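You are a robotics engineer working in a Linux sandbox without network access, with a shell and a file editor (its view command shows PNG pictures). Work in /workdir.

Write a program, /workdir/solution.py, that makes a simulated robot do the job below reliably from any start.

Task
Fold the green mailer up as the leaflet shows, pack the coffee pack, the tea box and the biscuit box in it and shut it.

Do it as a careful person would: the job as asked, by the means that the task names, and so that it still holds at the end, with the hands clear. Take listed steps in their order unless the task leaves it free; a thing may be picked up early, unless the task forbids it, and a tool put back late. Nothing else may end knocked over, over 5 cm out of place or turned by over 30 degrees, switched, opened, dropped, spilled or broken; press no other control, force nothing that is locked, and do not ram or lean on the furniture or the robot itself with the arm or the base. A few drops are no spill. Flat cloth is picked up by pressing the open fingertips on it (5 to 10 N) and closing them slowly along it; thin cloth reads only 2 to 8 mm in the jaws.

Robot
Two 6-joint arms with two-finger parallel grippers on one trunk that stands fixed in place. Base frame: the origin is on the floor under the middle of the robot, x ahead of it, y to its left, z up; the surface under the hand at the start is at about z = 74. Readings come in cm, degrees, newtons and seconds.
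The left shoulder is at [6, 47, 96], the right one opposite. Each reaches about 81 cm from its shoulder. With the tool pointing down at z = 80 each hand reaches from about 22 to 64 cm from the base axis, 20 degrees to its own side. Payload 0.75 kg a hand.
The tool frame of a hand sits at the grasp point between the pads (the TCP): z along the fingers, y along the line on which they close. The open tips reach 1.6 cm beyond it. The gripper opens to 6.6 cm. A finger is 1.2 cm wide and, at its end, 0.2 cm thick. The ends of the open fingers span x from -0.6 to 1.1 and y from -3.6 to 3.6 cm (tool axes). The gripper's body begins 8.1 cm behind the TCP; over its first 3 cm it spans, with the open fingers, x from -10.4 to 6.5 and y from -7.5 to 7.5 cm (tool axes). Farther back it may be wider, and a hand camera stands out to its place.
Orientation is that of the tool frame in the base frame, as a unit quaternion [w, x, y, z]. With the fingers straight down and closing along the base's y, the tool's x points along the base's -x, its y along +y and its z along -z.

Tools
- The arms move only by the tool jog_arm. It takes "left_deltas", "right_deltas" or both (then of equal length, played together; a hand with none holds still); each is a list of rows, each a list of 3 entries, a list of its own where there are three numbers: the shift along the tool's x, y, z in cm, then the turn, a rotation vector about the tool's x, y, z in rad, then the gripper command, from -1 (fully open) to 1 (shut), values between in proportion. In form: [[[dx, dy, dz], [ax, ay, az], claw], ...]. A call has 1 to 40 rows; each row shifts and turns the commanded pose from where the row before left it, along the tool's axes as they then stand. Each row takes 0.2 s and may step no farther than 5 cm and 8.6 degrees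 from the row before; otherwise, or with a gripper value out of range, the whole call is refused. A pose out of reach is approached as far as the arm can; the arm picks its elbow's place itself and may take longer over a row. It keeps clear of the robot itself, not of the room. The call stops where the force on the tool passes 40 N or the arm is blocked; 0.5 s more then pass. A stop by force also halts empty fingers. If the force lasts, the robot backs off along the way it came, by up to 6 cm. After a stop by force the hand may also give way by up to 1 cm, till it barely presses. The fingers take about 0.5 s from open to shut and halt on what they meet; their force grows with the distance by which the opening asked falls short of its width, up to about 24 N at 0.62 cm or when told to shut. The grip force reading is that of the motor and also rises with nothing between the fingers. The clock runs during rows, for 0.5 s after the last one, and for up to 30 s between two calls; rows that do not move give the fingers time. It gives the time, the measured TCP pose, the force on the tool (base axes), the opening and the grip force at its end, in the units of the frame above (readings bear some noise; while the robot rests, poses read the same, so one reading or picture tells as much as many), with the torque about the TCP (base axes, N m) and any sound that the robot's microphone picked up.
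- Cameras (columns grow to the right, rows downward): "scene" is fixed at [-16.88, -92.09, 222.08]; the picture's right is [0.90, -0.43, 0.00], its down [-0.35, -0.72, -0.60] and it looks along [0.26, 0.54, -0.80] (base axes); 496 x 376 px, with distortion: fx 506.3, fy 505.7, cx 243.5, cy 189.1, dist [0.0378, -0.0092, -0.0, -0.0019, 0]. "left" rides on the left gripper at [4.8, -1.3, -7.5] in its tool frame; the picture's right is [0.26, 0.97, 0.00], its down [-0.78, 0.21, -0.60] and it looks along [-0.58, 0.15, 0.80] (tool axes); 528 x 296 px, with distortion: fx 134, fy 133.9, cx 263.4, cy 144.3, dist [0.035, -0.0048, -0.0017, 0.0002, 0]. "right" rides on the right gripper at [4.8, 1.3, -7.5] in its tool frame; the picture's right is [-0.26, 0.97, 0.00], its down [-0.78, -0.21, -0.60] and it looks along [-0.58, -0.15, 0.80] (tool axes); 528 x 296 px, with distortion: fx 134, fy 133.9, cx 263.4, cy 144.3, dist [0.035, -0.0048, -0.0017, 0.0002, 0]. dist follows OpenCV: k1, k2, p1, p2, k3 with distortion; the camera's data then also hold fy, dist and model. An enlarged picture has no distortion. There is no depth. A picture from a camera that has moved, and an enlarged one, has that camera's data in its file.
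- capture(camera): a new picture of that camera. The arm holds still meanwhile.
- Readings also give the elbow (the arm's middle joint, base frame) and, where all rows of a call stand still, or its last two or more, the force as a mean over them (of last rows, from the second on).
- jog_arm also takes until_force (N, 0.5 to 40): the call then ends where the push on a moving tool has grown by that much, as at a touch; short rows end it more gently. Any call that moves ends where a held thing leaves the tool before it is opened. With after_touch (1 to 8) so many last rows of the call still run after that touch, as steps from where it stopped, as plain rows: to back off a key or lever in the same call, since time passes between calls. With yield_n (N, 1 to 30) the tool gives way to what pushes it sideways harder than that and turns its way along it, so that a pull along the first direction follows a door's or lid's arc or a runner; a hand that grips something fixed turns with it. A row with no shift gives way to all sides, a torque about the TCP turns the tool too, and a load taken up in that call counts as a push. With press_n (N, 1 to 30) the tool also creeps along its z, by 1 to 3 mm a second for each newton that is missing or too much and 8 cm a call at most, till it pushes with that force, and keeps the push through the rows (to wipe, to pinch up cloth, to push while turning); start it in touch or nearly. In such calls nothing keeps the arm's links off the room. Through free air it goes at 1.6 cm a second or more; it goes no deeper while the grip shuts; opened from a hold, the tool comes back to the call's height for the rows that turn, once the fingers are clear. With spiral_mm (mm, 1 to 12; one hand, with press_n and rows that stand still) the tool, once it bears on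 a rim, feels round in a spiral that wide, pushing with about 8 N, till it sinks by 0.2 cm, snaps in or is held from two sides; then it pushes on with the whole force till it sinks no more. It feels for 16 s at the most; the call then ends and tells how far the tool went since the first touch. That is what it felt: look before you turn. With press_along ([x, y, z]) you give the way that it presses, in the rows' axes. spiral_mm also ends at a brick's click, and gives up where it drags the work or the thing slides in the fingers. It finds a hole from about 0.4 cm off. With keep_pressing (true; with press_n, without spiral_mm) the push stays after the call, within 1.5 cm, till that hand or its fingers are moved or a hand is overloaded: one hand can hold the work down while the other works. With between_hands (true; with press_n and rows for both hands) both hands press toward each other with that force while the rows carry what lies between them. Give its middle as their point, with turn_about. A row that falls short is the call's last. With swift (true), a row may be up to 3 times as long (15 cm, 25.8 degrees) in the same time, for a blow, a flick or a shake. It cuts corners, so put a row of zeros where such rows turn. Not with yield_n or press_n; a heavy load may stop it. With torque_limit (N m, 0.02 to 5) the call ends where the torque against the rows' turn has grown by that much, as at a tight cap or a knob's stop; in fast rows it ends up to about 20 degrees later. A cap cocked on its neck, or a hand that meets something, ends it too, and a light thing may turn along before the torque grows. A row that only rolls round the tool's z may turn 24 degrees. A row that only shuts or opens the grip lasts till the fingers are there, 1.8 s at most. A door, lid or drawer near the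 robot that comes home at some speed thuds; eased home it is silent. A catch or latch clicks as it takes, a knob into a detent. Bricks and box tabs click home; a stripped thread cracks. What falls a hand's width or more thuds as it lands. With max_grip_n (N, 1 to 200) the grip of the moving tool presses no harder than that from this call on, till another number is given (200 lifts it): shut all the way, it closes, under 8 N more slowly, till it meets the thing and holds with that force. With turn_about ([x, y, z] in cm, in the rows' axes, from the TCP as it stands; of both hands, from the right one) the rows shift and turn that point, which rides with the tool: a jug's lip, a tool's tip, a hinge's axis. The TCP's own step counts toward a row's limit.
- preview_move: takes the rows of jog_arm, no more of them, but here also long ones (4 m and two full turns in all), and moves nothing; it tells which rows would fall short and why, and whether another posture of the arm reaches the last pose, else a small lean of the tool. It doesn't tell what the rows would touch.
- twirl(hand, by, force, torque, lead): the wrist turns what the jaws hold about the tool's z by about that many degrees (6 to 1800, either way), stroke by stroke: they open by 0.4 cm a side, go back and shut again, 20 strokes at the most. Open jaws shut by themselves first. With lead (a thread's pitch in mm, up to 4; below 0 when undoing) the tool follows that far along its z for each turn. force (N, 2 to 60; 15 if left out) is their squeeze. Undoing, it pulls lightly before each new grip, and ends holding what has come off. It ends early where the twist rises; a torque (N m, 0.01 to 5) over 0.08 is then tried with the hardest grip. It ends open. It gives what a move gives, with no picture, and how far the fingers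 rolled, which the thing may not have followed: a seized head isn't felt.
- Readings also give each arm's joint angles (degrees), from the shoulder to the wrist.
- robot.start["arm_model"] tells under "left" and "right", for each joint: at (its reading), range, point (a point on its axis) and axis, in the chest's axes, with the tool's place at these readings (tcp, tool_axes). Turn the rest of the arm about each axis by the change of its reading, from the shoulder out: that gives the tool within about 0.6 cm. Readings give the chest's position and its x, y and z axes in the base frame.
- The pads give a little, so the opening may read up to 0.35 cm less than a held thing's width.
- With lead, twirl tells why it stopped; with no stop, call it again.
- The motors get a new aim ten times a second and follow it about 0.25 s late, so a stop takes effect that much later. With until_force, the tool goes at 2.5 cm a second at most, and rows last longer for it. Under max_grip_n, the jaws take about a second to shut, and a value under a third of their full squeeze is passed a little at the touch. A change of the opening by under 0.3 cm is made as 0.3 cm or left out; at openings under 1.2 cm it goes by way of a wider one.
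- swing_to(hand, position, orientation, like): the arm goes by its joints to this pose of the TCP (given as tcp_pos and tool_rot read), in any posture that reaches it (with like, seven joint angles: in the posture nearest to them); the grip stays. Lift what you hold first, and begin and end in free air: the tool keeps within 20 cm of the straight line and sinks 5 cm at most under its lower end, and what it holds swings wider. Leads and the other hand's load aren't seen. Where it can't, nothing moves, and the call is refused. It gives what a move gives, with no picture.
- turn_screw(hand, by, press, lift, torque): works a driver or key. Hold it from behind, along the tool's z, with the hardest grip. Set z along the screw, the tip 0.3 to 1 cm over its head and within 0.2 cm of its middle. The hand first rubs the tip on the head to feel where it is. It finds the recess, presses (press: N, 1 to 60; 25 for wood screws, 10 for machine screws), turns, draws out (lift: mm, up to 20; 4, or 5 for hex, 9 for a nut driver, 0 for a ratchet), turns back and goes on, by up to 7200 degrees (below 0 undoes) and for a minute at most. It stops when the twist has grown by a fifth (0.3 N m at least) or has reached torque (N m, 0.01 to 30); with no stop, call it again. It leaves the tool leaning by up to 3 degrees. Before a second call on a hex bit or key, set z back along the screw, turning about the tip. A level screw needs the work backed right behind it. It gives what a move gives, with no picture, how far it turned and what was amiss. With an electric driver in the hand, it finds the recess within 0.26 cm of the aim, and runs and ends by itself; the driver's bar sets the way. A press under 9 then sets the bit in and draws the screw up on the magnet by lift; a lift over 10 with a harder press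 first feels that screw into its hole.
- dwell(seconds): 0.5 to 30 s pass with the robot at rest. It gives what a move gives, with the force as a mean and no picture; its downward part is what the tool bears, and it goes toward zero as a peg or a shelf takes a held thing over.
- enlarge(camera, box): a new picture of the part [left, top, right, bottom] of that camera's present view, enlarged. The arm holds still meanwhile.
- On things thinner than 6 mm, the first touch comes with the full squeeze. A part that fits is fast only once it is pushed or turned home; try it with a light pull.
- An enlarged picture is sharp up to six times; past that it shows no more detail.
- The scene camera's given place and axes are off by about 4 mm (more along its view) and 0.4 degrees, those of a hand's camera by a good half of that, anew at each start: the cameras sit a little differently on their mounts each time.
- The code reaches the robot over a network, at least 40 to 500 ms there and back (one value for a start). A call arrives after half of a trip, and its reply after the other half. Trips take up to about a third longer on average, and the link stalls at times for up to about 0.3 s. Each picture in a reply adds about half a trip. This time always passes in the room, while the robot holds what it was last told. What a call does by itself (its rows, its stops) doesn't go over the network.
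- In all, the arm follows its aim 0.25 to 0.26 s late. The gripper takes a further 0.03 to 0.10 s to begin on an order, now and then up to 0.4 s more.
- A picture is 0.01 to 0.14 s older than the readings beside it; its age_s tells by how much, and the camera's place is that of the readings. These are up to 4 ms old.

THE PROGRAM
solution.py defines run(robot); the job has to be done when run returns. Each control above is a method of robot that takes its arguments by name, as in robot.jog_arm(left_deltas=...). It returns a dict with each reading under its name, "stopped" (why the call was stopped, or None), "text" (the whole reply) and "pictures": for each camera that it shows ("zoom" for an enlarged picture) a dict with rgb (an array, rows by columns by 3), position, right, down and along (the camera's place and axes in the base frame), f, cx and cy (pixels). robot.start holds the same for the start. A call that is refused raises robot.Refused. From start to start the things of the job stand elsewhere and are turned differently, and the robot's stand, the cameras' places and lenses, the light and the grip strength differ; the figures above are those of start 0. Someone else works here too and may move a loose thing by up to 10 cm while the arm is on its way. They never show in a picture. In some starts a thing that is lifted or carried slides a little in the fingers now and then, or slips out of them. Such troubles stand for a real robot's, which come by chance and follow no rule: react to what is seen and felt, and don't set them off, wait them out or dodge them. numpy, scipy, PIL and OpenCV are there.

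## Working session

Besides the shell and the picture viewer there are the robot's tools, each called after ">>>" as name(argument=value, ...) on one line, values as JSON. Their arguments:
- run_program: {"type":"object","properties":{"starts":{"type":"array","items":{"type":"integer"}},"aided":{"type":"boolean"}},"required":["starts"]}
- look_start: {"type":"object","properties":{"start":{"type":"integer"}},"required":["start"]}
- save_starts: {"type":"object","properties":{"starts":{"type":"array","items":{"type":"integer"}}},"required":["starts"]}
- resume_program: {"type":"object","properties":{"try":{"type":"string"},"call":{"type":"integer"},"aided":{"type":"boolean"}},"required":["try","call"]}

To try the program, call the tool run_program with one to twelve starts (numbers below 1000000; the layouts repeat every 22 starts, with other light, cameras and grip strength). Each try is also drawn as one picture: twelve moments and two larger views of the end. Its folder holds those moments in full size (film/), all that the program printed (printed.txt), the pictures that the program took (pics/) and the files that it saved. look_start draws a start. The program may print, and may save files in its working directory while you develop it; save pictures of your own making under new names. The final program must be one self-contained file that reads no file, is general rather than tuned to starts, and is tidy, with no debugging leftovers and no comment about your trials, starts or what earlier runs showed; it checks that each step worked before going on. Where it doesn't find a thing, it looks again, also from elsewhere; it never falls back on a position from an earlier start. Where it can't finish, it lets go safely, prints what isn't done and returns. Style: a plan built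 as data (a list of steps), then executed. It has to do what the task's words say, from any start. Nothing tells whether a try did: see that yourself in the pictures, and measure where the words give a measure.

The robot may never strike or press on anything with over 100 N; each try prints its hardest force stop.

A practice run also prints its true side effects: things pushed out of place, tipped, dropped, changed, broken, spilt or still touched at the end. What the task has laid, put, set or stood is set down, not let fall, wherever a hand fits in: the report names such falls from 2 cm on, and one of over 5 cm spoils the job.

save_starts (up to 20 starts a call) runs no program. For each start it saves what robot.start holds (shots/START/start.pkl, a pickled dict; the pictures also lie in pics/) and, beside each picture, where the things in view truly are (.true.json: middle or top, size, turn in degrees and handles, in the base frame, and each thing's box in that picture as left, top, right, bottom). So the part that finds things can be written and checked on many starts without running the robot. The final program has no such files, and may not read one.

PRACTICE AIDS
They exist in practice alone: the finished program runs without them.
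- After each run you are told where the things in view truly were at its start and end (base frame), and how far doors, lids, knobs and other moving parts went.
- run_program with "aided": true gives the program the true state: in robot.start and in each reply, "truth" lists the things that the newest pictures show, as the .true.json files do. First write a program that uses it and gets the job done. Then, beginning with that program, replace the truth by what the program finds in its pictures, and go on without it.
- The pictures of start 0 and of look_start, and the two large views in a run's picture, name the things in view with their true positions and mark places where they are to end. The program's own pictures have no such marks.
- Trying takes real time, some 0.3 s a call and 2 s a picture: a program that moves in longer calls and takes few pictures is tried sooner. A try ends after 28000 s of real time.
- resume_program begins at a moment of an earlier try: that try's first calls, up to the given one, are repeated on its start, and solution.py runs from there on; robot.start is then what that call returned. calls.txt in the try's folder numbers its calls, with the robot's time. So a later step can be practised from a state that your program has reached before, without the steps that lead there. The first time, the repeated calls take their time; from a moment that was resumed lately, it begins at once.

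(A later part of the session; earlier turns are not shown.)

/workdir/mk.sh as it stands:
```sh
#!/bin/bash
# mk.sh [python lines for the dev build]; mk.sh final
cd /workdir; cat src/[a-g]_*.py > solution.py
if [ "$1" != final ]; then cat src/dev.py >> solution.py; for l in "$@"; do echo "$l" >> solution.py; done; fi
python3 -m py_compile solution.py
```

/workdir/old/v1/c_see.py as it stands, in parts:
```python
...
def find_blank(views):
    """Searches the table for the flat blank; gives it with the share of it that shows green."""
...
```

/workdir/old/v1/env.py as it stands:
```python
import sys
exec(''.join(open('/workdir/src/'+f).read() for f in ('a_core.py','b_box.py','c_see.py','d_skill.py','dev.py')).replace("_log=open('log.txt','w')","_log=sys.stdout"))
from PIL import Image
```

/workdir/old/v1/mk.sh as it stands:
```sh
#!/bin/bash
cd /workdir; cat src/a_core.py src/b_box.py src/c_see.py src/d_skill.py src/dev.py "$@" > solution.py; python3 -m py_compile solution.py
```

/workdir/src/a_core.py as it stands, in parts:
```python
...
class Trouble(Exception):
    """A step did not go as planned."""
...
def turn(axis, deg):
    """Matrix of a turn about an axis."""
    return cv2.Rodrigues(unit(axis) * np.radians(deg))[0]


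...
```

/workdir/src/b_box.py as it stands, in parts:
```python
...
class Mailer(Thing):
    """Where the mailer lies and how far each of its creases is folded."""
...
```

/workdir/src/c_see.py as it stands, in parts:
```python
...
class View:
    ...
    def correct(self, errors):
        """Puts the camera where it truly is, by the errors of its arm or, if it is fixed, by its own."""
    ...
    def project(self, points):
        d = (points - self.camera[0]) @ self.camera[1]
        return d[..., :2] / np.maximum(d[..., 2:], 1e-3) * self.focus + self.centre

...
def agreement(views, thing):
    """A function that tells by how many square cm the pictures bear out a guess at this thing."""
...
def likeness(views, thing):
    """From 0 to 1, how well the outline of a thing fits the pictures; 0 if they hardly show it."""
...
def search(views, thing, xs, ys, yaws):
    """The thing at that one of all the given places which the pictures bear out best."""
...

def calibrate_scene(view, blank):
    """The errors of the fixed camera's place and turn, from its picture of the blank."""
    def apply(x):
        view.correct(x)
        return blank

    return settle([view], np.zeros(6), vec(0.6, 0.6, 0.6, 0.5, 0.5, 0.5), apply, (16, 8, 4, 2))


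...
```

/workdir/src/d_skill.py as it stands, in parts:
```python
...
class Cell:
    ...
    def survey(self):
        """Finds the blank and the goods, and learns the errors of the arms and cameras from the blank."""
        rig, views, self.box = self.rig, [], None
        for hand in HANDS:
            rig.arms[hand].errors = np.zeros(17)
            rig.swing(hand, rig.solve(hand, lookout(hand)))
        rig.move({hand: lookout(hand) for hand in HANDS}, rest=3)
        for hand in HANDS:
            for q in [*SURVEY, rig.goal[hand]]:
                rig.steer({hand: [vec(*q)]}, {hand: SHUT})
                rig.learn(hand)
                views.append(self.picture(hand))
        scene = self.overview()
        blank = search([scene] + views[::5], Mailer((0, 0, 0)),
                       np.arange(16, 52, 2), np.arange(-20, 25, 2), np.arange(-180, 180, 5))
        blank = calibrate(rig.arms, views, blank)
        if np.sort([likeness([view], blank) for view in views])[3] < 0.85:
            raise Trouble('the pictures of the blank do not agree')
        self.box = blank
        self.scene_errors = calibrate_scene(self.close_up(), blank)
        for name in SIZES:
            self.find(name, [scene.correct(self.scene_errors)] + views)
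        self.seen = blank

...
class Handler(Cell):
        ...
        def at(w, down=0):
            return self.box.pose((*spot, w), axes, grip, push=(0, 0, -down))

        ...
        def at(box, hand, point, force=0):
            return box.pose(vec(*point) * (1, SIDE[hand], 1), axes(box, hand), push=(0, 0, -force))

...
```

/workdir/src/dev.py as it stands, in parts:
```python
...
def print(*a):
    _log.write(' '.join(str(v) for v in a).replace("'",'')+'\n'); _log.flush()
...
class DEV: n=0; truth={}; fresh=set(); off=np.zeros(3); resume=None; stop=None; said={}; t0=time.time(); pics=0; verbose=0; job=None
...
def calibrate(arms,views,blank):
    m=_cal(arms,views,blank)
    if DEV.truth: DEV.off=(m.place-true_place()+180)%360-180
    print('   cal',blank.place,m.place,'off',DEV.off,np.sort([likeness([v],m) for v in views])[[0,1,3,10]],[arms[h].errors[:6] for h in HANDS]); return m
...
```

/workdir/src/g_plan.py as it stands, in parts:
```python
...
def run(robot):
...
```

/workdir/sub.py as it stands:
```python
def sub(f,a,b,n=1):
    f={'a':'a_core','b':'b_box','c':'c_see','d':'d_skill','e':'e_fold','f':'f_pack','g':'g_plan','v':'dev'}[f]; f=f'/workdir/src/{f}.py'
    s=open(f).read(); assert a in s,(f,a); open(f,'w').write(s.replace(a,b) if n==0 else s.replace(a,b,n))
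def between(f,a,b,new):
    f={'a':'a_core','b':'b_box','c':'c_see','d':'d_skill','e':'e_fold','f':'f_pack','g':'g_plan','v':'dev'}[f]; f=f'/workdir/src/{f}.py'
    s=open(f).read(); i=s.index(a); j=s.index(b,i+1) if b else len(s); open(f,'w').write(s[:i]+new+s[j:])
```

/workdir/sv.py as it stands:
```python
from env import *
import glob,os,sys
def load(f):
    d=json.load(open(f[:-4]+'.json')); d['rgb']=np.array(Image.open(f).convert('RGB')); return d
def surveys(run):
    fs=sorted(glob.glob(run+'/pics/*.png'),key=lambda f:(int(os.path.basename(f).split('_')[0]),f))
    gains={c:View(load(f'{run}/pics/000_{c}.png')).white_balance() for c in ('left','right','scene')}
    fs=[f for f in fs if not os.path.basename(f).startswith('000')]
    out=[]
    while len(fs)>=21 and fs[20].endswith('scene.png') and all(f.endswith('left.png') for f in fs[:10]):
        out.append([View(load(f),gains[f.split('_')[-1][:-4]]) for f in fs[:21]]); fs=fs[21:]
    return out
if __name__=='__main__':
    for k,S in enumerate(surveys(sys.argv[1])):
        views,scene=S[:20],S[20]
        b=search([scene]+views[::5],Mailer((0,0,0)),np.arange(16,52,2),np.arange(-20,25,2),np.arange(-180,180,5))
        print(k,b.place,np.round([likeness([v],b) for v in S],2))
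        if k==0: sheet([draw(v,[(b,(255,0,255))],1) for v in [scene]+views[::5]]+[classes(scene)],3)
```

```bash
cd /workdir && cat > sv2.py <<'EOF'
from sv import *
import time
from multiprocessing import Pool
cv2.setNumThreads(1)
def guesses_of(views, thing, xs, ys, yaws):
    rng = np.random.default_rng(0)
    faces = thing.at((0, 0, 0)).faces()
    sizes = np.array([np.sort(np.ptp(face, axis=0))[1:].prod() for face in faces])
    points = np.vstack([rng.dirichlet(np.full(len(face), 0.3), count) @ face
                        for face, count in zip(faces, np.int32(min(260 / sizes.sum(), 1) * sizes) + 1)])
    shifts = np.array(list(product(xs, ys, [0])), float)
    scores = np.zeros((len(yaws), len(shifts)))
    for view in views:
        evidence = np.pad(view.evidence(thing), 1)
        for i, yaw in enumerate(yaws):
            pixels = view.project(points @ turn(Z, yaw).T + shifts[:, None])
            column, row = np.int32(np.clip(pixels + 1.5, 0, np.array(evidence.shape[::-1]) - 1)).T
            scores[i] += evidence[row, column].sum(0)
    g=[thing.at((*shifts[j, :2], yaw)) for j, yaw in zip(scores.argmax(1), yaws)]
    a=agreement(views, g[scores.max(1).argmax()])
    return g,np.array([a(x) for x in g])
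def one(run):
    try: SS=surveys(run)
    except Exception as e: return f'{run} {e}'
    out=''
    for S in SS[:3]:
        views,scene=S[:20],S[20]; yaws=np.arange(-180,180,5); out+=run[5:]
        for vs in ([scene]+views[::5],[scene]+views):
            t=time.process_time()
            g,s=guesses_of(vs,Mailer((0,0,0)),np.arange(16,52,2),np.arange(-20,25,2),yaws)
            near=np.abs(yaws)<=30
            out+=f' | {g[s.argmax()].place} {s[near].max()/s[~near].max():.3f} {time.process_time()-t:.1f}s'
        out+='\n'
    return out.rstrip()
if __name__=='__main__':
    with Pool(2) as p:
        for o in p.imap(one,sys.argv[1:]): print(o,flush=True)
EOF
time python3 sv2.py runs/108_start* runs/107_start*
```

```text
108_start1000 | [28. -2. 30.] 1.081 3.7s | [28.  0. 30.] 1.004 15.3s
108_start1001 | [ 32.   0. -10.] 1.089 3.7s | [ 34.   2. -15.] 1.044 15.3s
108_start1002 | [ 30.   4. -20.] 1.114 3.6s | [ 30.   4. -20.] 1.093 15.8s
108_start1003 | [ 28.   4. -10.] 1.107 3.7s | [ 28.   4. -10.] 1.081 15.8s
108_start1004 | [24.  2.  5.] 1.130 3.8s | [24.  2.  0.] 1.083 15.8s
108_start1005 | [30.  0.  5.] 1.095 3.7s | [28.  0.  0.] 1.078 15.7s
108_start1006 | [34. 10. 10.] 1.087 3.8s | [34. 10.  5.] 1.083 15.2s
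108_start1007 | [34.  4. 40.] 0.977 3.9s | [34.  6. 35.] 0.991 15.3s
108_start1008 | [ 34.  -4. -30.] 1.025 3.7s | [ 34.  -4. -30.] 1.014 15.6s
108_start1009 | [32.  6.  0.] 1.101 3.6s | [32.  6.  0.] 1.109 15.6s
108_start1010 | [  36.    8. -130.] 0.993 3.9s | [ 34.   8. -10.] 1.063 16.3s
108_start1010 | [  38.    8. -135.] 0.995 3.9s | [32.  8. -5.] 1.079 15.9s
108_start1010 | [30.  6. -5.] 1.029 3.8s | [ 34.   8. -10.] 1.050 15.7s
108_start1011 | [ 30.   8. -10.] 1.124 3.9s | [ 30.   8. -10.] 1.097 16.3s
107_start138 | [32.  2.  5.] 1.136 3.8s | [32.  2.  5.] 1.124 15.8s
107_start305 | [34.  4.  0.] 1.073 3.7s | [34.  4.  0.] 1.087 15.7s
107_start306 | [32.  8. -5.] 1.110 3.8s | [34.  8. -5.] 1.074 16.6s
107_start324 | [34. 10. 10.] 1.111 3.8s | [34. 10.  5.] 1.083 16.5s
107_start325 | [36.  4. 40.] 0.963 3.7s | [34.  6. 35.] 0.994 15.6s
107_start335 | [30.  8.  5.] 1.060 3.9s | [28.  6. 10.] 1.096 16.8s
107_start349 | [32.  6.  0.] 1.095 3.9s | [34.  4.  0.] 1.087 16.2s
107_start354 | [ 30.   2. -25.] 1.132 3.8s | [ 30.   2. -25.] 1.078 15.9s
107_start356 | [30.  0.  5.] 1.143 3.9s | [30.  0.  5.] 1.120 16.2s
107_start357 | [28.  6. 10.] 1.088 3.8s | [28.  6. 10.] 1.099 16.1s
107_start386 | [ 28.   4. -20.] 1.102 3.9s | [ 30.   4. -20.] 1.090 16.1s
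107_start389 | [30.  0.  5.] 1.095 4.0s | [28.  0.  0.] 1.083 16.5s
real	4m28.993s
user	7m28.337s
sys	1m18.910s
```

```bash
cd /workdir && cat src/dev.py | head -90; grep -n "def learn" -A14 src/a_core.py; grep -n "def let_go" -A22 src/*.py | cut -d- -f3-
```

```text
import pickle, os, traceback, time
np.set_printoptions(precision=2,suppress=True,linewidth=200)
_log=open('log.txt','w')
def print(*a):
    _log.write(' '.join(str(v) for v in a).replace("'",'')+'\n'); _log.flush()
ABBR={'green mailer '+k:k for k in PANELS}
for _s in HANDS: ABBR[f'green mailer {_s} lid wing']=_s+' wing'
ABBR['green mailer tuck flap']='flap'
def short(n): return ''.join(w[0] for w in n.split()).upper() if ' ' in n else n.upper()
class DEV: n=0; truth={}; fresh=set(); off=np.zeros(3); resume=None; stop=None; said={}; t0=time.time(); pics=0; verbose=0; job=None
def note_truth(r):
    for t in r.get('truth') or []: DEV.truth[t['name']]=t; DEV.fresh.add(t['name'])
_call=Rig.call
def call(s,name,**a):
    DEV.n+=1; r=_call(s,name,**a); note_truth(r); DEV.pics+=name in('capture','enlarge')
    extra=[l for l in r['text'].split('\n') if not l.startswith(('time:','left_','right_','chest','stop')) and 'joints allow' not in l]
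    if r.get('stopped'): print('   STOP',DEV.n,r['stopped'][:80])
    if extra and name in('jog_arm','swing_to','dwell'): print('   TEXT',DEV.n,str(extra)[:200])
    if name=='jog_arm' and not r.get('stopped') and DEV.job and DEV.job.box:
        for h in HANDS:
            if h+'_deltas' in a:
                d=s.pose(h).p-s.target(h).p
                if np.linalg.norm(d)>(0 if DEV.verbose else 1.0) and not getattr(DEV,'spy',0): print(f'   off #{DEV.n}',h[0],'tip',DEV.job.box.local(s.tip(h)),'d',d@DEV.job.box.R,'F',(vec(*r[h+'_ft_force'])@DEV.job.box.R).round(),'gap',s.gap(h))
    if getattr(DEV,'spy',0) and name in('jog_arm','dwell','swing_to'):
        n=DEV.n; call(s,'capture',camera='scene'); [call(s,'capture',camera=h) for h in getattr(DEV,'eyes',())]; [call(s,'enlarge',camera=h,box=b) for h,b in getattr(DEV,'zoom',()) if h+'_deltas' in a]; T={ABBR[k]:t['now'] for k,t in DEV.truth.items() if 'now' in t and k in ABBR}; S=DEV.__dict__.get('spied',{}); DEV.spied=S
        o=' '.join(f'{short(k)}={v:.0f}' for k,v in T.items() if abs(v-S.get(k,0))>=getattr(DEV,'fine',2)); S.update({k:v for k,v in T.items() if abs(v-S.get(k,0))>=getattr(DEV,'fine',2)})
        hs=[h for h in HANDS if h+'_deltas' in a]; B=DEV.job.box; t=DEV.truth['green mailer']
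        print(f'    #{n}',name[:3],*[f"{h[0]} {B.local(s.tip(h)).round(1)} d{((s.pose(h).p-s.target(h).p)@B.R).round(1)} F{(vec(*r[h+'_ft_force'])@B.R).round()} g{s.gap(h)}" for h in hs],'|',o,'M',(true_place()+DEV.off-B.place).round(1),t['tilt'] or '',*[true_place(g).round(1) for g in getattr(DEV,'things',())])
    return r
Rig.call=call
_move=Rig.move
def move(s,paths,*a,**k):
    paths={h:[w] if isinstance(w,Pose) else list(w) for h,w in paths.items()}
    if not(getattr(DEV,'spy',0) and getattr(DEV,'split',0)): return _move(s,paths,*a,**k)
    for i in range(max(map(len,paths.values()))): _move(s,{h:w[min(i,len(w)-1)] for h,w in paths.items()},*a,**k)
Rig.move=move
_vinit=View.__init__
def vinit(s,*a): _vinit(s,*a); s.n=DEV.n; s.pic={k:a[0].get(k) for k in ('rgb','f','cx','cy','position','right','down','along','fy','dist') if k in a[0]}; s.pic['gains']=a[1] if a[1:] else 1
View.__init__=vinit
class Pk(pickle.Pickler):
    def persistent_id(s,o):
        if isinstance(o,type) and globals().get(o.__name__) is o: return o.__name__
        if o is getattr(DEV,'robot',DEV): return '#robot'
class Unpk(pickle.Unpickler):
    def persistent_load(s,k): return getattr(DEV,'robot',None) if k=='#robot' else globals()[k]
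def dump(o,f):
    with open(f,'wb') as fh: Pk(fh).dump(o)
def load(f): return Unpk(open(f,'rb')).load()
def true_folds():
    T={ABBR[n]:t['now'] for n,t in DEV.truth.items() if 'now' in t and n in ABBR}
    for h in HANDS: T[h+' inner wall']=(T.get(h+' inner wall',0)+T.pop(h+' wall top',0))/2
    return T
def true_place(name='green mailer'):
    t=DEV.truth[name]; return vec(*t['centre'][:2],t['yaw']+90)
def meta(views): return [(v.n,v.arm and v.arm.name,v.camera,v.pic,v.q) for v in views]
_fit=fit_mailer
_look=Cell.look
def look(s,*a):
    DEV.spy=0; DEV.fresh=set(); DEV.looking=(s.holder,s.box,s.seen); _look(s,*a)
Cell.look=look
def fit_mailer(views,expected,before,fixed):
    T=true_folds(); fresh={ABBR.get(n) for n in DEV.fresh}; o=''
    if getattr(DEV,'cheat',0): m=Mailer(true_place()+DEV.off,{n:T[n] if n in fresh and n not in fixed else expected.folds[n] for n in FOLDS})
    else: m=_fit(views,expected,before,fixed)
    L=[round(likeness([v],m),2) for v in views]
    for n in FOLDS:
        a,b=m.folds[n],T.get(n,0) if DEV.truth else m.folds[n]
        if abs(b-DEV.said.get(n,0))>4 or abs(a-b)>5 and n in fresh:
            o+=f" {short(n)}={a:.0f}"+((f"/{b:.0f}"*int(abs(a-b)>2) if n in fresh else f"/({b:.0f})")+'!'*int(abs(a-b)>10 and n in fresh) if DEV.truth else ''); DEV.said[n]=b
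    e=f" err {(m.place-true_place()-DEV.off+180)%360-180}"*(not getattr(DEV,'cheat',0))+(f" TILT {DEV.truth['green mailer']['tilt']}" if DEV.truth['green mailer']['tilt'] else '') if DEV.truth else ''
    print(f'   look #{DEV.n}',m.place.round(1),e,[float(l) for l in L],o)
    dump(dict(step=DEV.step,holder=DEV.job.holder,goods=[(g.name,g.place,g.base) for g in DEV.job.goods.values()],views=meta(views),expected=(expected.place,expected.folds),before=(before.place,before.folds),seen=(DEV.job.seen.place,DEV.job.seen.folds),fixed=set(fixed),fit=(m.place,m.folds),truth=(true_place()+DEV.off,T,fresh) if DEV.truth else None),f'look_{DEV.n:03}.pkl')
    return m
_cal=calibrate
def calibrate(arms,views,blank):
    m=_cal(arms,views,blank)
    if DEV.truth: DEV.off=(m.place-true_place()+180)%360-180
    print('   cal',blank.place,m.place,'off',DEV.off,np.sort([likeness([v],m) for v in views])[[0,1,3,10]],[arms[h].errors[:6] for h in HANDS]); return m
_like=likeness
_rec=Cell.recognise
def recognise(s,name,views,near=None):
    g=_rec(s,name,views,near); e=''
    if g and name in DEV.truth:
        e=g.place-true_place(name)-DEV.off; e[2]=(e[2]+90)%180-90; e=f"err {e}"+(f" TILT {DEV.truth[name]['tilt']}" if DEV.truth[name]['tilt'] else '')
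    print(f'   good #{DEV.n}',name[:3],len(views),g and (g.place.round(1) if not g.base else f'in {s.box.local(g.origin)[:2]} {(g.place[2]-s.box.place[2]+90)%180-90:.0f}'),g and round(likeness(views,g),2),e,'SIDE'*int(bool(g and g.size[1]<4)))
    dump(dict(name=name,views=meta(views),near=near,box=(s.box.place,s.box.folds),locked=set(s.locked),truth=true_place(name)+DEV.off if name in DEV.truth else None),f'good_{DEV.n:03}_{name[:3]}.pkl')
    return g
Cell.recognise=recognise
222:    def learn(self, load, way, found):
223-        t = self.terms(load, way)
224-        self.weight += t[:, :, None] * t[:, None, :]
225-        self.moment += t * found[:, None]
226-        self.gain = np.linalg.solve(self.weight, self.moment[:, :, None])[:, :, 0]
227-
228-
229-class Rig:
230-    """Moves the hands along true paths, making up for the arms' errors and friction."""
231-
232-    ROWS = 40
233-
234-    def __init__(self, robot):
235-        self.robot = robot
236-        self.arms = {h: Arm(h) for h in HANDS}
--
398:    def learn(self, hand):
399-        """Notes how far a hand at rest in free air is off its aim."""
400-        arm, goal = self.arms[hand], self.goal[hand]
401-        load, way = arm.load(goal), self.way[hand]
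402-        arm.lag.learn(load, way, self.joints(hand) - goal + arm.lag.expect(load, way))
src/f_pack.py:332:    def let_go(self):
        """Frees each hand that is at work. A good that is still held is put back, one that has fallen is looked for."""
        rig = self.rig
        for hand, (name, _) in list(self.load.items()):
            try:
                rig.wait(1)
                if held := rig.gap(hand) > 2:
                    self.put_back(hand, self.goods[name])
            finally:
                del self.load[hand]
            if not held:
                self.look_below(hand, self.goods[name])
        for hand in HANDS:
            if hand != self.holder and self.clearance(hand, rig.joints(hand), rig.grip[hand]) < 3:
                pose = rig.pose(hand)._replace(grip=min(rig.grip[hand], grip_for(rig.gap(hand) + 1.5)))
                rig.move({hand: pose}, rest=3, max_grip_n=200)
                rig.move({hand: [backed(pose, 5), shifted(backed(pose, 8), 3 * Z)]}, step=1.5)

    def look_below(self, hand, good):
        pose = self.rig.pose(hand)
        over = pose._replace(p=vec(*pose.p[:2], TABLE + 14))
        self.goods[good.name] = good.at((*pose.p[:2], good.place[2]), CARD * self.in_box(pose.p))
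        self.rig.move({hand: over}, max_grip_n=200)
```

```bash
cd /workdir && sed -n '90,200p' src/dev.py | cut -c1-260; cp -r src old/src_108; python3 - <<'EOF'
from sub import *
sub('c','''def calibrate_scene(view, blank):''','''def find_blank(arms, scene, views):
    """Searches a few of the pictures for the flat blank, or else all of them, and calibrates the arms on it."""
    for chosen in (views[::5], views):
        blank = search([scene] + [view.correct(np.zeros(17)) for view in chosen], Mailer((0, 0, 0)),
                       np.arange(16, 52, 2), np.arange(-20, 25, 2), np.arange(-180, 180, 5))
        blank = calibrate(arms, views, blank)
        if np.sort([likeness([view], blank) for view in views])[3] >= 0.85:
            return blank
    raise Trouble('the pictures of the blank do not agree')


def calibrate_scene(view, blank):''')
sub('d','''        blank = search([scene] + views[::5], Mailer((0, 0, 0)),
                       np.arange(16, 52, 2), np.arange(-20, 25, 2), np.arange(-180, 180, 5))
        blank = calibrate(rig.arms, views, blank)
        if np.sort([likeness([view], blank) for view in views])[3] < 0.85:
            raise Trouble('the pictures of the blank do not agree')
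        self.box = blank
''','''        self.box = blank = find_blank(rig.arms, scene, views)
''')
EOF
diff -r old/src_108 src
```

```text
Cell.recognise=recognise
_route=Cell.route
def route(s,hand,end,grip):
    r=_route(s,hand,end,grip); st=s.rig.goal[hand]
    c=[s.clearance(hand,q,grip) for a,b in zip([st]+r,r) for q in np.linspace(a,b,int(np.abs(b-a).max()/4)+2)]
    if min(c)<min(1.5,c[0]-.4,c[-1]-.4) or DEV.verbose>1: print(f'   route #{DEV.n}',hand,len(r),f'{c[0]:.1f} {min(c):.1f} {c[-1]:.1f}',end.round())
    return r
Cell.route=route
_perform=perform
class Halt(Exception): pass
def perform(job,step):
    DEV.step=step.name
    DEV.spy=any(step.name.startswith(n) for n in getattr(DEV,'watch',()))
    if DEV.stop and step.name.startswith(DEV.stop): raise Halt
    now,job.rig.now=job.rig.now,None
    dump((job,step.name,{k:getattr(DEV,k) for k in('n','truth','off','said')}),f'state_{DEV.n:03}.pkl'); job.rig.now=now
    print(f"[{DEV.n}] {step.name}  t={now['time']:.0f}"); _perform(job,step)
def run(robot):
    DEV.robot=robot; plan=make_plan()
    try:
        if DEV.resume:
            def when(f):
                n=int(f[-7:-4]); return float([l for l in open(os.path.dirname(f)+'/calls.txt') if l.split()[0]==str(n)][0].split()[1])
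            f,opts=min(DEV.resume,key=lambda r:abs(when(r[0])-robot.start['time'])); exec(opts,globals()); plan=make_plan(); print('from',f[-28:])
            job,name,d=load(f); job.rig.now=robot.start; job.__dict__.setdefault('gains',dict(left=1,right=1,scene=1)); job.__dict__.setdefault('packed',{n for n,g in job.goods.items() if g.base})
            for k,v in d.items(): setattr(DEV,k,v)
            plan=plan[[s.name for s in plan].index(getattr(DEV,'first',name)):]
            plan=[s._replace(needs=s.needs if s.needs in [t.name for t in plan] else None) for s in plan]
        else: job=Job(robot)
        DEV.job=job; note_truth(robot.start)
        undone=execute(job,plan)
        DEV.spy=0
        if not DEV.resume: attempt('clearing the hands',job.unclamp,lambda:job.park(*HANDS))
        print('UNDONE',undone[0].name) if undone else print('ALL DONE')
        job.close_up()
    except Halt: pass
    except Exception: print(traceback.format_exc()[-1200:])
    print(f'calls {DEV.n} pics {DEV.pics} real {time.time()-DEV.t0:.0f} cpu {time.process_time():.0f}')
_pack=Packer.pack
def pack(s,name,*a):
    DEV.dropping=name if getattr(DEV,'drops',0) and name not in DEV.__dict__.get('dropped',()) else None
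    try: return _pack(s,name,*a)
    finally: DEV.dropping=None
Packer.pack=pack
_move2=Rig.move
def move2(s,paths,*a,**k):
    h,w=next(iter(paths.items()))
    if getattr(DEV,'dropping',None) and k.get('carrying') and isinstance(w,list) and len(w)==5:
        name=DEV.dropping; DEV.dropped=[*DEV.__dict__.get('dropped',()),name]; DEV.dropping=None
        rng=np.random.default_rng(int(abs(sum(DEV.robot.start['left_joint angles']))*10)+len(name)+DEV.drops)
        if rng.random()<getattr(DEV,'dropshare',1):
            t=rng.uniform(0.25,1); p=w[0]._replace(p=w[0].p+t*(w[1].p-w[0].p))
            _move2(s,{h:[w[0],p]},carrying=True); print('   DROP',name,DEV.job.box.local(p.p))
            _move2(s,{h:p._replace(grip=OPEN)},rest=3,max_grip_n=200); _move2(s,{h:p},rest=4)
            raise Trouble('dropped on purpose')
    return _move2(s,paths,*a,**k)
Rig.move=move2
diff -r old/src_108/c_see.py src/c_see.py
310a311,321
> def find_blank(arms, scene, views):
>     """Searches a few of the pictures for the flat blank, or else all of them, and calibrates the arms on it."""
>     for chosen in (views[::5], views):
>         blank = search([scene] + [view.correct(np.zeros(17)) for view in chosen], Mailer((0, 0, 0)),
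>                        np.arange(16, 52, 2), np.arange(-20, 25, 2), np.arange(-180, 180, 5))
>         blank = calibrate(arms, views, blank)
>         if np.sort([likeness([view], blank) for view in views])[3] >= 0.85:
>             return blank
>     raise Trouble('the pictures of the blank do not agree')
> 
> 
diff -r old/src_108/d_skill.py src/d_skill.py
115,120c115
<         blank = search([scene] + views[::5], Mailer((0, 0, 0)),
<                        np.arange(16, 52, 2), np.arange(-20, 25, 2), np.arange(-180, 180, 5))
<         blank = calibrate(rig.arms, views, blank)
<         if np.sort([likeness([view], blank) for view in views])[3] < 0.85:
<             raise Trouble('the pictures of the blank do not agree')
<         self.box = blank
---
>         self.box = blank = find_blank(rig.arms, scene, views)
```

```bash
cd /workdir && ./mk.sh "DEV.stop='set the'" "_s=search" "def search(views,thing,*a): r=_s(views,thing,*a); return r.at(r.place+(0,0,130)) if len(views)==5 and thing.name=='mailer' else r"
```

```text
(no output)
```

>>> run_program(starts=[1010,1007], aided=true)

```text
start 1010: the program ran to its end; ended at 91 s after 45 calls; force stops 0; side effects: none; picture: runs/109_start1010/film.png
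truly, at the start (base frame, cm): green mailer middle [32.2, 8.5, 74.1], turned -97.0 degrees; coffee pack middle [23.5, 33.7, 75.6], turned 172.0 degrees; green mailer inside top [32.6, 8.4, 74.3], turned -97.0 degrees; tea box middle [54.3, 29.7, 75.5], turned 48.0 degrees; biscuit box middle [37.4, -33.0, 75.3], turned -84.0 degrees; green mailer left wall top middle [34.2, 25.3, 74.1], turned to 0.0 degrees (shut 90.0, open 0.0); green mailer left inner wall middle [34.6, 28.7, 74.1], turned to 0.0 degrees (shut 90.0, open 0.0); green mailer left outer wall middle [33.8, 21.9, 74.1], turned to 0.0 degrees (shut 90.0, open 0.0); green mailer left back ear middle [42.8, 20.1, 74.1], turned to 0.0 degrees (shut 90.0, open 0.0); green mailer right outer wall middle [30.7, -4.9, 74.1], turned to 0.0 degrees (shut 90.0, open 0.0); green mailer right back ear middle [39.9, -5.3, 74.1], turned to 0.0 degrees (shut 90.0, open 0.0); green mailer right wall top middle [30.3, -8.4, 74.1], turned to 0.0 degrees (shut 90.0, open 0.0); green mailer right inner wall middle [29.9, -11.8, 74.1], turned to 0.0 degrees (shut 90.0, open 0.0); green mailer left front ear middle [24.6, 22.2, 74.1], turned to -0.0 degrees (shut 90.0, open 0.0); green mailer right front ear middle [21.6, -3.1, 74.1], turned to -0.0 degrees (shut 90.0, open 0.0); green mailer back wall middle [41.5, 7.4, 74.1], turned to -0.0 degrees (shut 90.0, open 0.0)
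truly, at the end (base frame, cm): green mailer middle [32.2, 8.5, 74.1], turned -97.0 degrees; coffee pack middle [23.5, 33.7, 75.6], turned 172.0 degrees; green mailer inside top [32.6, 8.4, 74.3], turned -97.0 degrees; tea box middle [54.3, 29.7, 75.5], turned 48.0 degrees; biscuit box middle [37.4, -33.0, 75.3], turned -84.0 degrees; green mailer left inner wall middle [34.6, 28.7, 74.1], turned to 0.0 degrees (shut 90.0, open 0.0); green mailer left wall top middle [34.2, 25.3, 74.1], turned to 0.0 degrees (shut 90.0, open 0.0); green mailer left front ear middle [24.6, 22.2, 74.1], turned to -0.0 degrees (shut 90.0, open 0.0); green mailer left outer wall middle [33.8, 21.9, 74.1], turned to 0.0 degrees (shut 90.0, open 0.0); green mailer left back ear middle [42.8, 20.1, 74.1], turned to 0.0 degrees (shut 90.0, open 0.0)
truly, parts that move: green mailer left wall top turns from 90 (shut) to 0 (open) degrees: 0 at the start, 0 to 0 on the way, 0 at the end; green mailer left inner wall turns from 90 (shut) to 0 (open) degrees: 0 at the start, 0 to 0 on the way, 0 at the end; green mailer left outer wall turns from 90 (shut) to 0 (open) degrees: 0 at the start, 0 to 0 on the way, 0 at the end; green mailer left back ear turns from 90 (shut) to 0 (open) degrees: 0 at the start, 0 to 0 on the way, 0 at the end; green mailer right outer wall turns from 90 (shut) to 0 (open) degrees: 0 at the start, 0 to 0 on the way, 0 at the end; green mailer right back ear turns from 90 (shut) to 0 (open) degrees: 0 at the start, 0 to 0 on the way, 0 at the end; green mailer right wall top turns from 90 (shut) to 0 (open) degrees: 0 at the start, 0 to 0 on the way, 0 at the end; green mailer right inner wall turns from 90 (shut) to 0 (open) degrees: 0 at the start, 0 to 0 on the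 way, 0 at the end

start 1007: the program ran to its end; ended at 101 s after 45 calls; force stops 0; side effects: none; picture: runs/109_start1007/film.png
truly, at the start (base frame, cm): green mailer middle [33.9, 3.7, 74.1], turned -54.0 degrees; coffee pack middle [33.8, 44.2, 75.6], turned 26.0 degrees; green mailer inside top [34.2, 4.0, 74.3], turned -54.0 degrees; tea box middle [34.6, 33.2, 75.5], turned -93.0 degrees; biscuit box middle [24.6, -39.2, 75.3], turned 66.0 degrees; green mailer right outer wall middle [41.8, -7.2, 74.1], turned to 0.0 degrees (shut 90.0, open 0.0); green mailer right front ear middle [33.9, -12.0, 74.1], turned to -0.0 degrees (shut 90.0, open 0.0); green mailer front wall middle [26.4, -1.7, 74.1], turned to 0.0 degrees (shut 90.0, open 0.0); green mailer right wall top middle [43.8, -10.0, 74.1], turned to 0.0 degrees (shut 90.0, open 0.0); green mailer right inner wall middle [45.8, -12.8, 74.1], turned to 0.0 degrees (shut 90.0, open 0.0); green mailer right back ear middle [48.8, -1.2, 74.1], turned to 0.0 degrees (shut 90.0, open 0.0); green mailer back wall middle [41.4, 9.2, 74.1], turned to -0.0 degrees (shut 90.0, open 0.0); green mailer left lid wing middle [42.2, 24.0, 74.1], turned to 0.0 degrees (shut 90.0, open 0.0); green mailer left back ear middle [33.9, 19.4, 74.1], turned to 0.0 degrees (shut 90.0, open 0.0); green mailer left front ear middle [19.0, 8.7, 74.1], turned to -0.0 degrees (shut 90.0, open 0.0); green mailer left outer wall middle [26.0, 14.7, 74.1], turned to 0.0 degrees (shut 90.0, open 0.0)
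truly, at the end (base frame, cm): green mailer middle [33.9, 3.7, 74.1], turned -54.0 degrees; coffee pack middle [33.8, 44.2, 75.6], turned 26.0 degrees; green mailer inside top [34.2, 4.0, 74.3], turned -54.0 degrees; tea box middle [34.6, 33.2, 75.5], turned -93.0 degrees; biscuit box middle [24.6, -39.2, 75.3], turned 66.0 degrees; green mailer left inner wall middle [21.9, 20.3, 74.1], turned to 0.0 degrees (shut 90.0, open 0.0); green mailer left wall top middle [24.0, 17.5, 74.1], turned to 0.0 degrees (shut 90.0, open 0.0); green mailer left back ear middle [33.9, 19.4, 74.1], turned to 0.0 degrees (shut 90.0, open 0.0); green mailer left lid wing middle [42.2, 24.0, 74.1], turned to 0.0 degrees (shut 90.0, open 0.0); green mailer left outer wall middle [26.0, 14.7, 74.1], turned to 0.0 degrees (shut 90.0, open 0.0)
truly, parts that move: green mailer right outer wall turns from 90 (shut) to 0 (open) degrees: 0 at the start, 0 to 0 on the way, 0 at the end; green mailer right front ear turns from 90 (shut) to 0 (open) degrees: -0 at the start, -0 to -0 on the way, -0 at the end; green mailer front wall turns from 90 (shut) to 0 (open) degrees: 0 at the start, 0 to 0 on the way, 0 at the end; green mailer right wall top turns from 90 (shut) to 0 (open) degrees: 0 at the start, 0 to 0 on the way, 0 at the end; green mailer right inner wall turns from 90 (shut) to 0 (open) degrees: 0 at the start, 0 to 0 on the way, 0 at the end; green mailer right back ear turns from 90 (shut) to 0 (open) degrees: 0 at the start, 0 to 0 on the way, 0 at the end; green mailer back wall turns from 90 (shut) to 0 (open) degrees: -0 at the start, -0 to -0 on the way, -0 at the end; green mailer left lid wing turns from 90 (shut) to 0 (open) degrees: 0 at the start, 0 to 0 on the way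, 0 at the end
```

```bash
cd /workdir && cat runs/109_start*/log.txt | cut -c1-220; ./mk.sh final && diff old/final_108.py solution.py | grep -c '^[<>]'; awk 'length>120' solution.py | wc -l; grep -c "DEV\|truth" solution.py; cp solution.py old/final_110.py
```

```text
[0] find the blank and the goods  t=0
   cal [ 34.   4. 170.] [ 34.46   2.95 164.88] off [  0.56  -0.75 128.88] [0.58 0.68 0.76 0.85] [array([1.09, 0.77, 1.  , 4.07, 2.98, 5.38]), array([ 0.69,  0.25,  1.16,  1.9 ,  3.67, -1.82])]
   cal [34.  6. 35.] [33.29  3.57 35.49] off [-0.61 -0.13 -0.51] [0.96 0.98 0.98 0.99] [array([-0.55,  0.06, -0.24,  3.1 ,  1.45,  4.17]), array([-0.46,  0.43, -0.26,  0.92,  2.77,  2.56])]
   good #45 tea 21 [34.2 33.2 -1.5] 0.95 err [0.16 0.18 2.01] 
   good #45 bis 21 [ 23.8 -39.5 155.4] 0.99 err [-0.24 -0.18 -0.09] 
   good #45 cof 21 [ 33.5  44.2 111.5] 0.83 err [ 0.27  0.13 -3.99] 
calls 45 pics 22 real 149 cpu 90
[0] find the blank and the goods  t=0
   cal [36.  8.  0.] [31.7   8.83 -6.1 ] off [-0.5   0.33  0.9 ] [0.98 0.98 0.98 0.99] [array([-0.97,  0.19, -0.13,  1.56,  2.74, -1.29]), array([-1.08, -0.18,  0.16,  5.15, -0.3 ,  2.8 ])]
   good #45 tea 21 [ 53.6  30.6 140. ] 0.91 err [-0.2   0.57  1.1 ] 
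   good #45 bis 21 [ 37.3 -32.7   7. ] 0.97 err [0.41 0.01 0.1 ] 
   good #45 cof 21 [22.4 34.4 86. ] 0.88 err [-0.6   0.38  3.1 ] 
calls 45 pics 22 real 117 cpu 53
18
0
0
```

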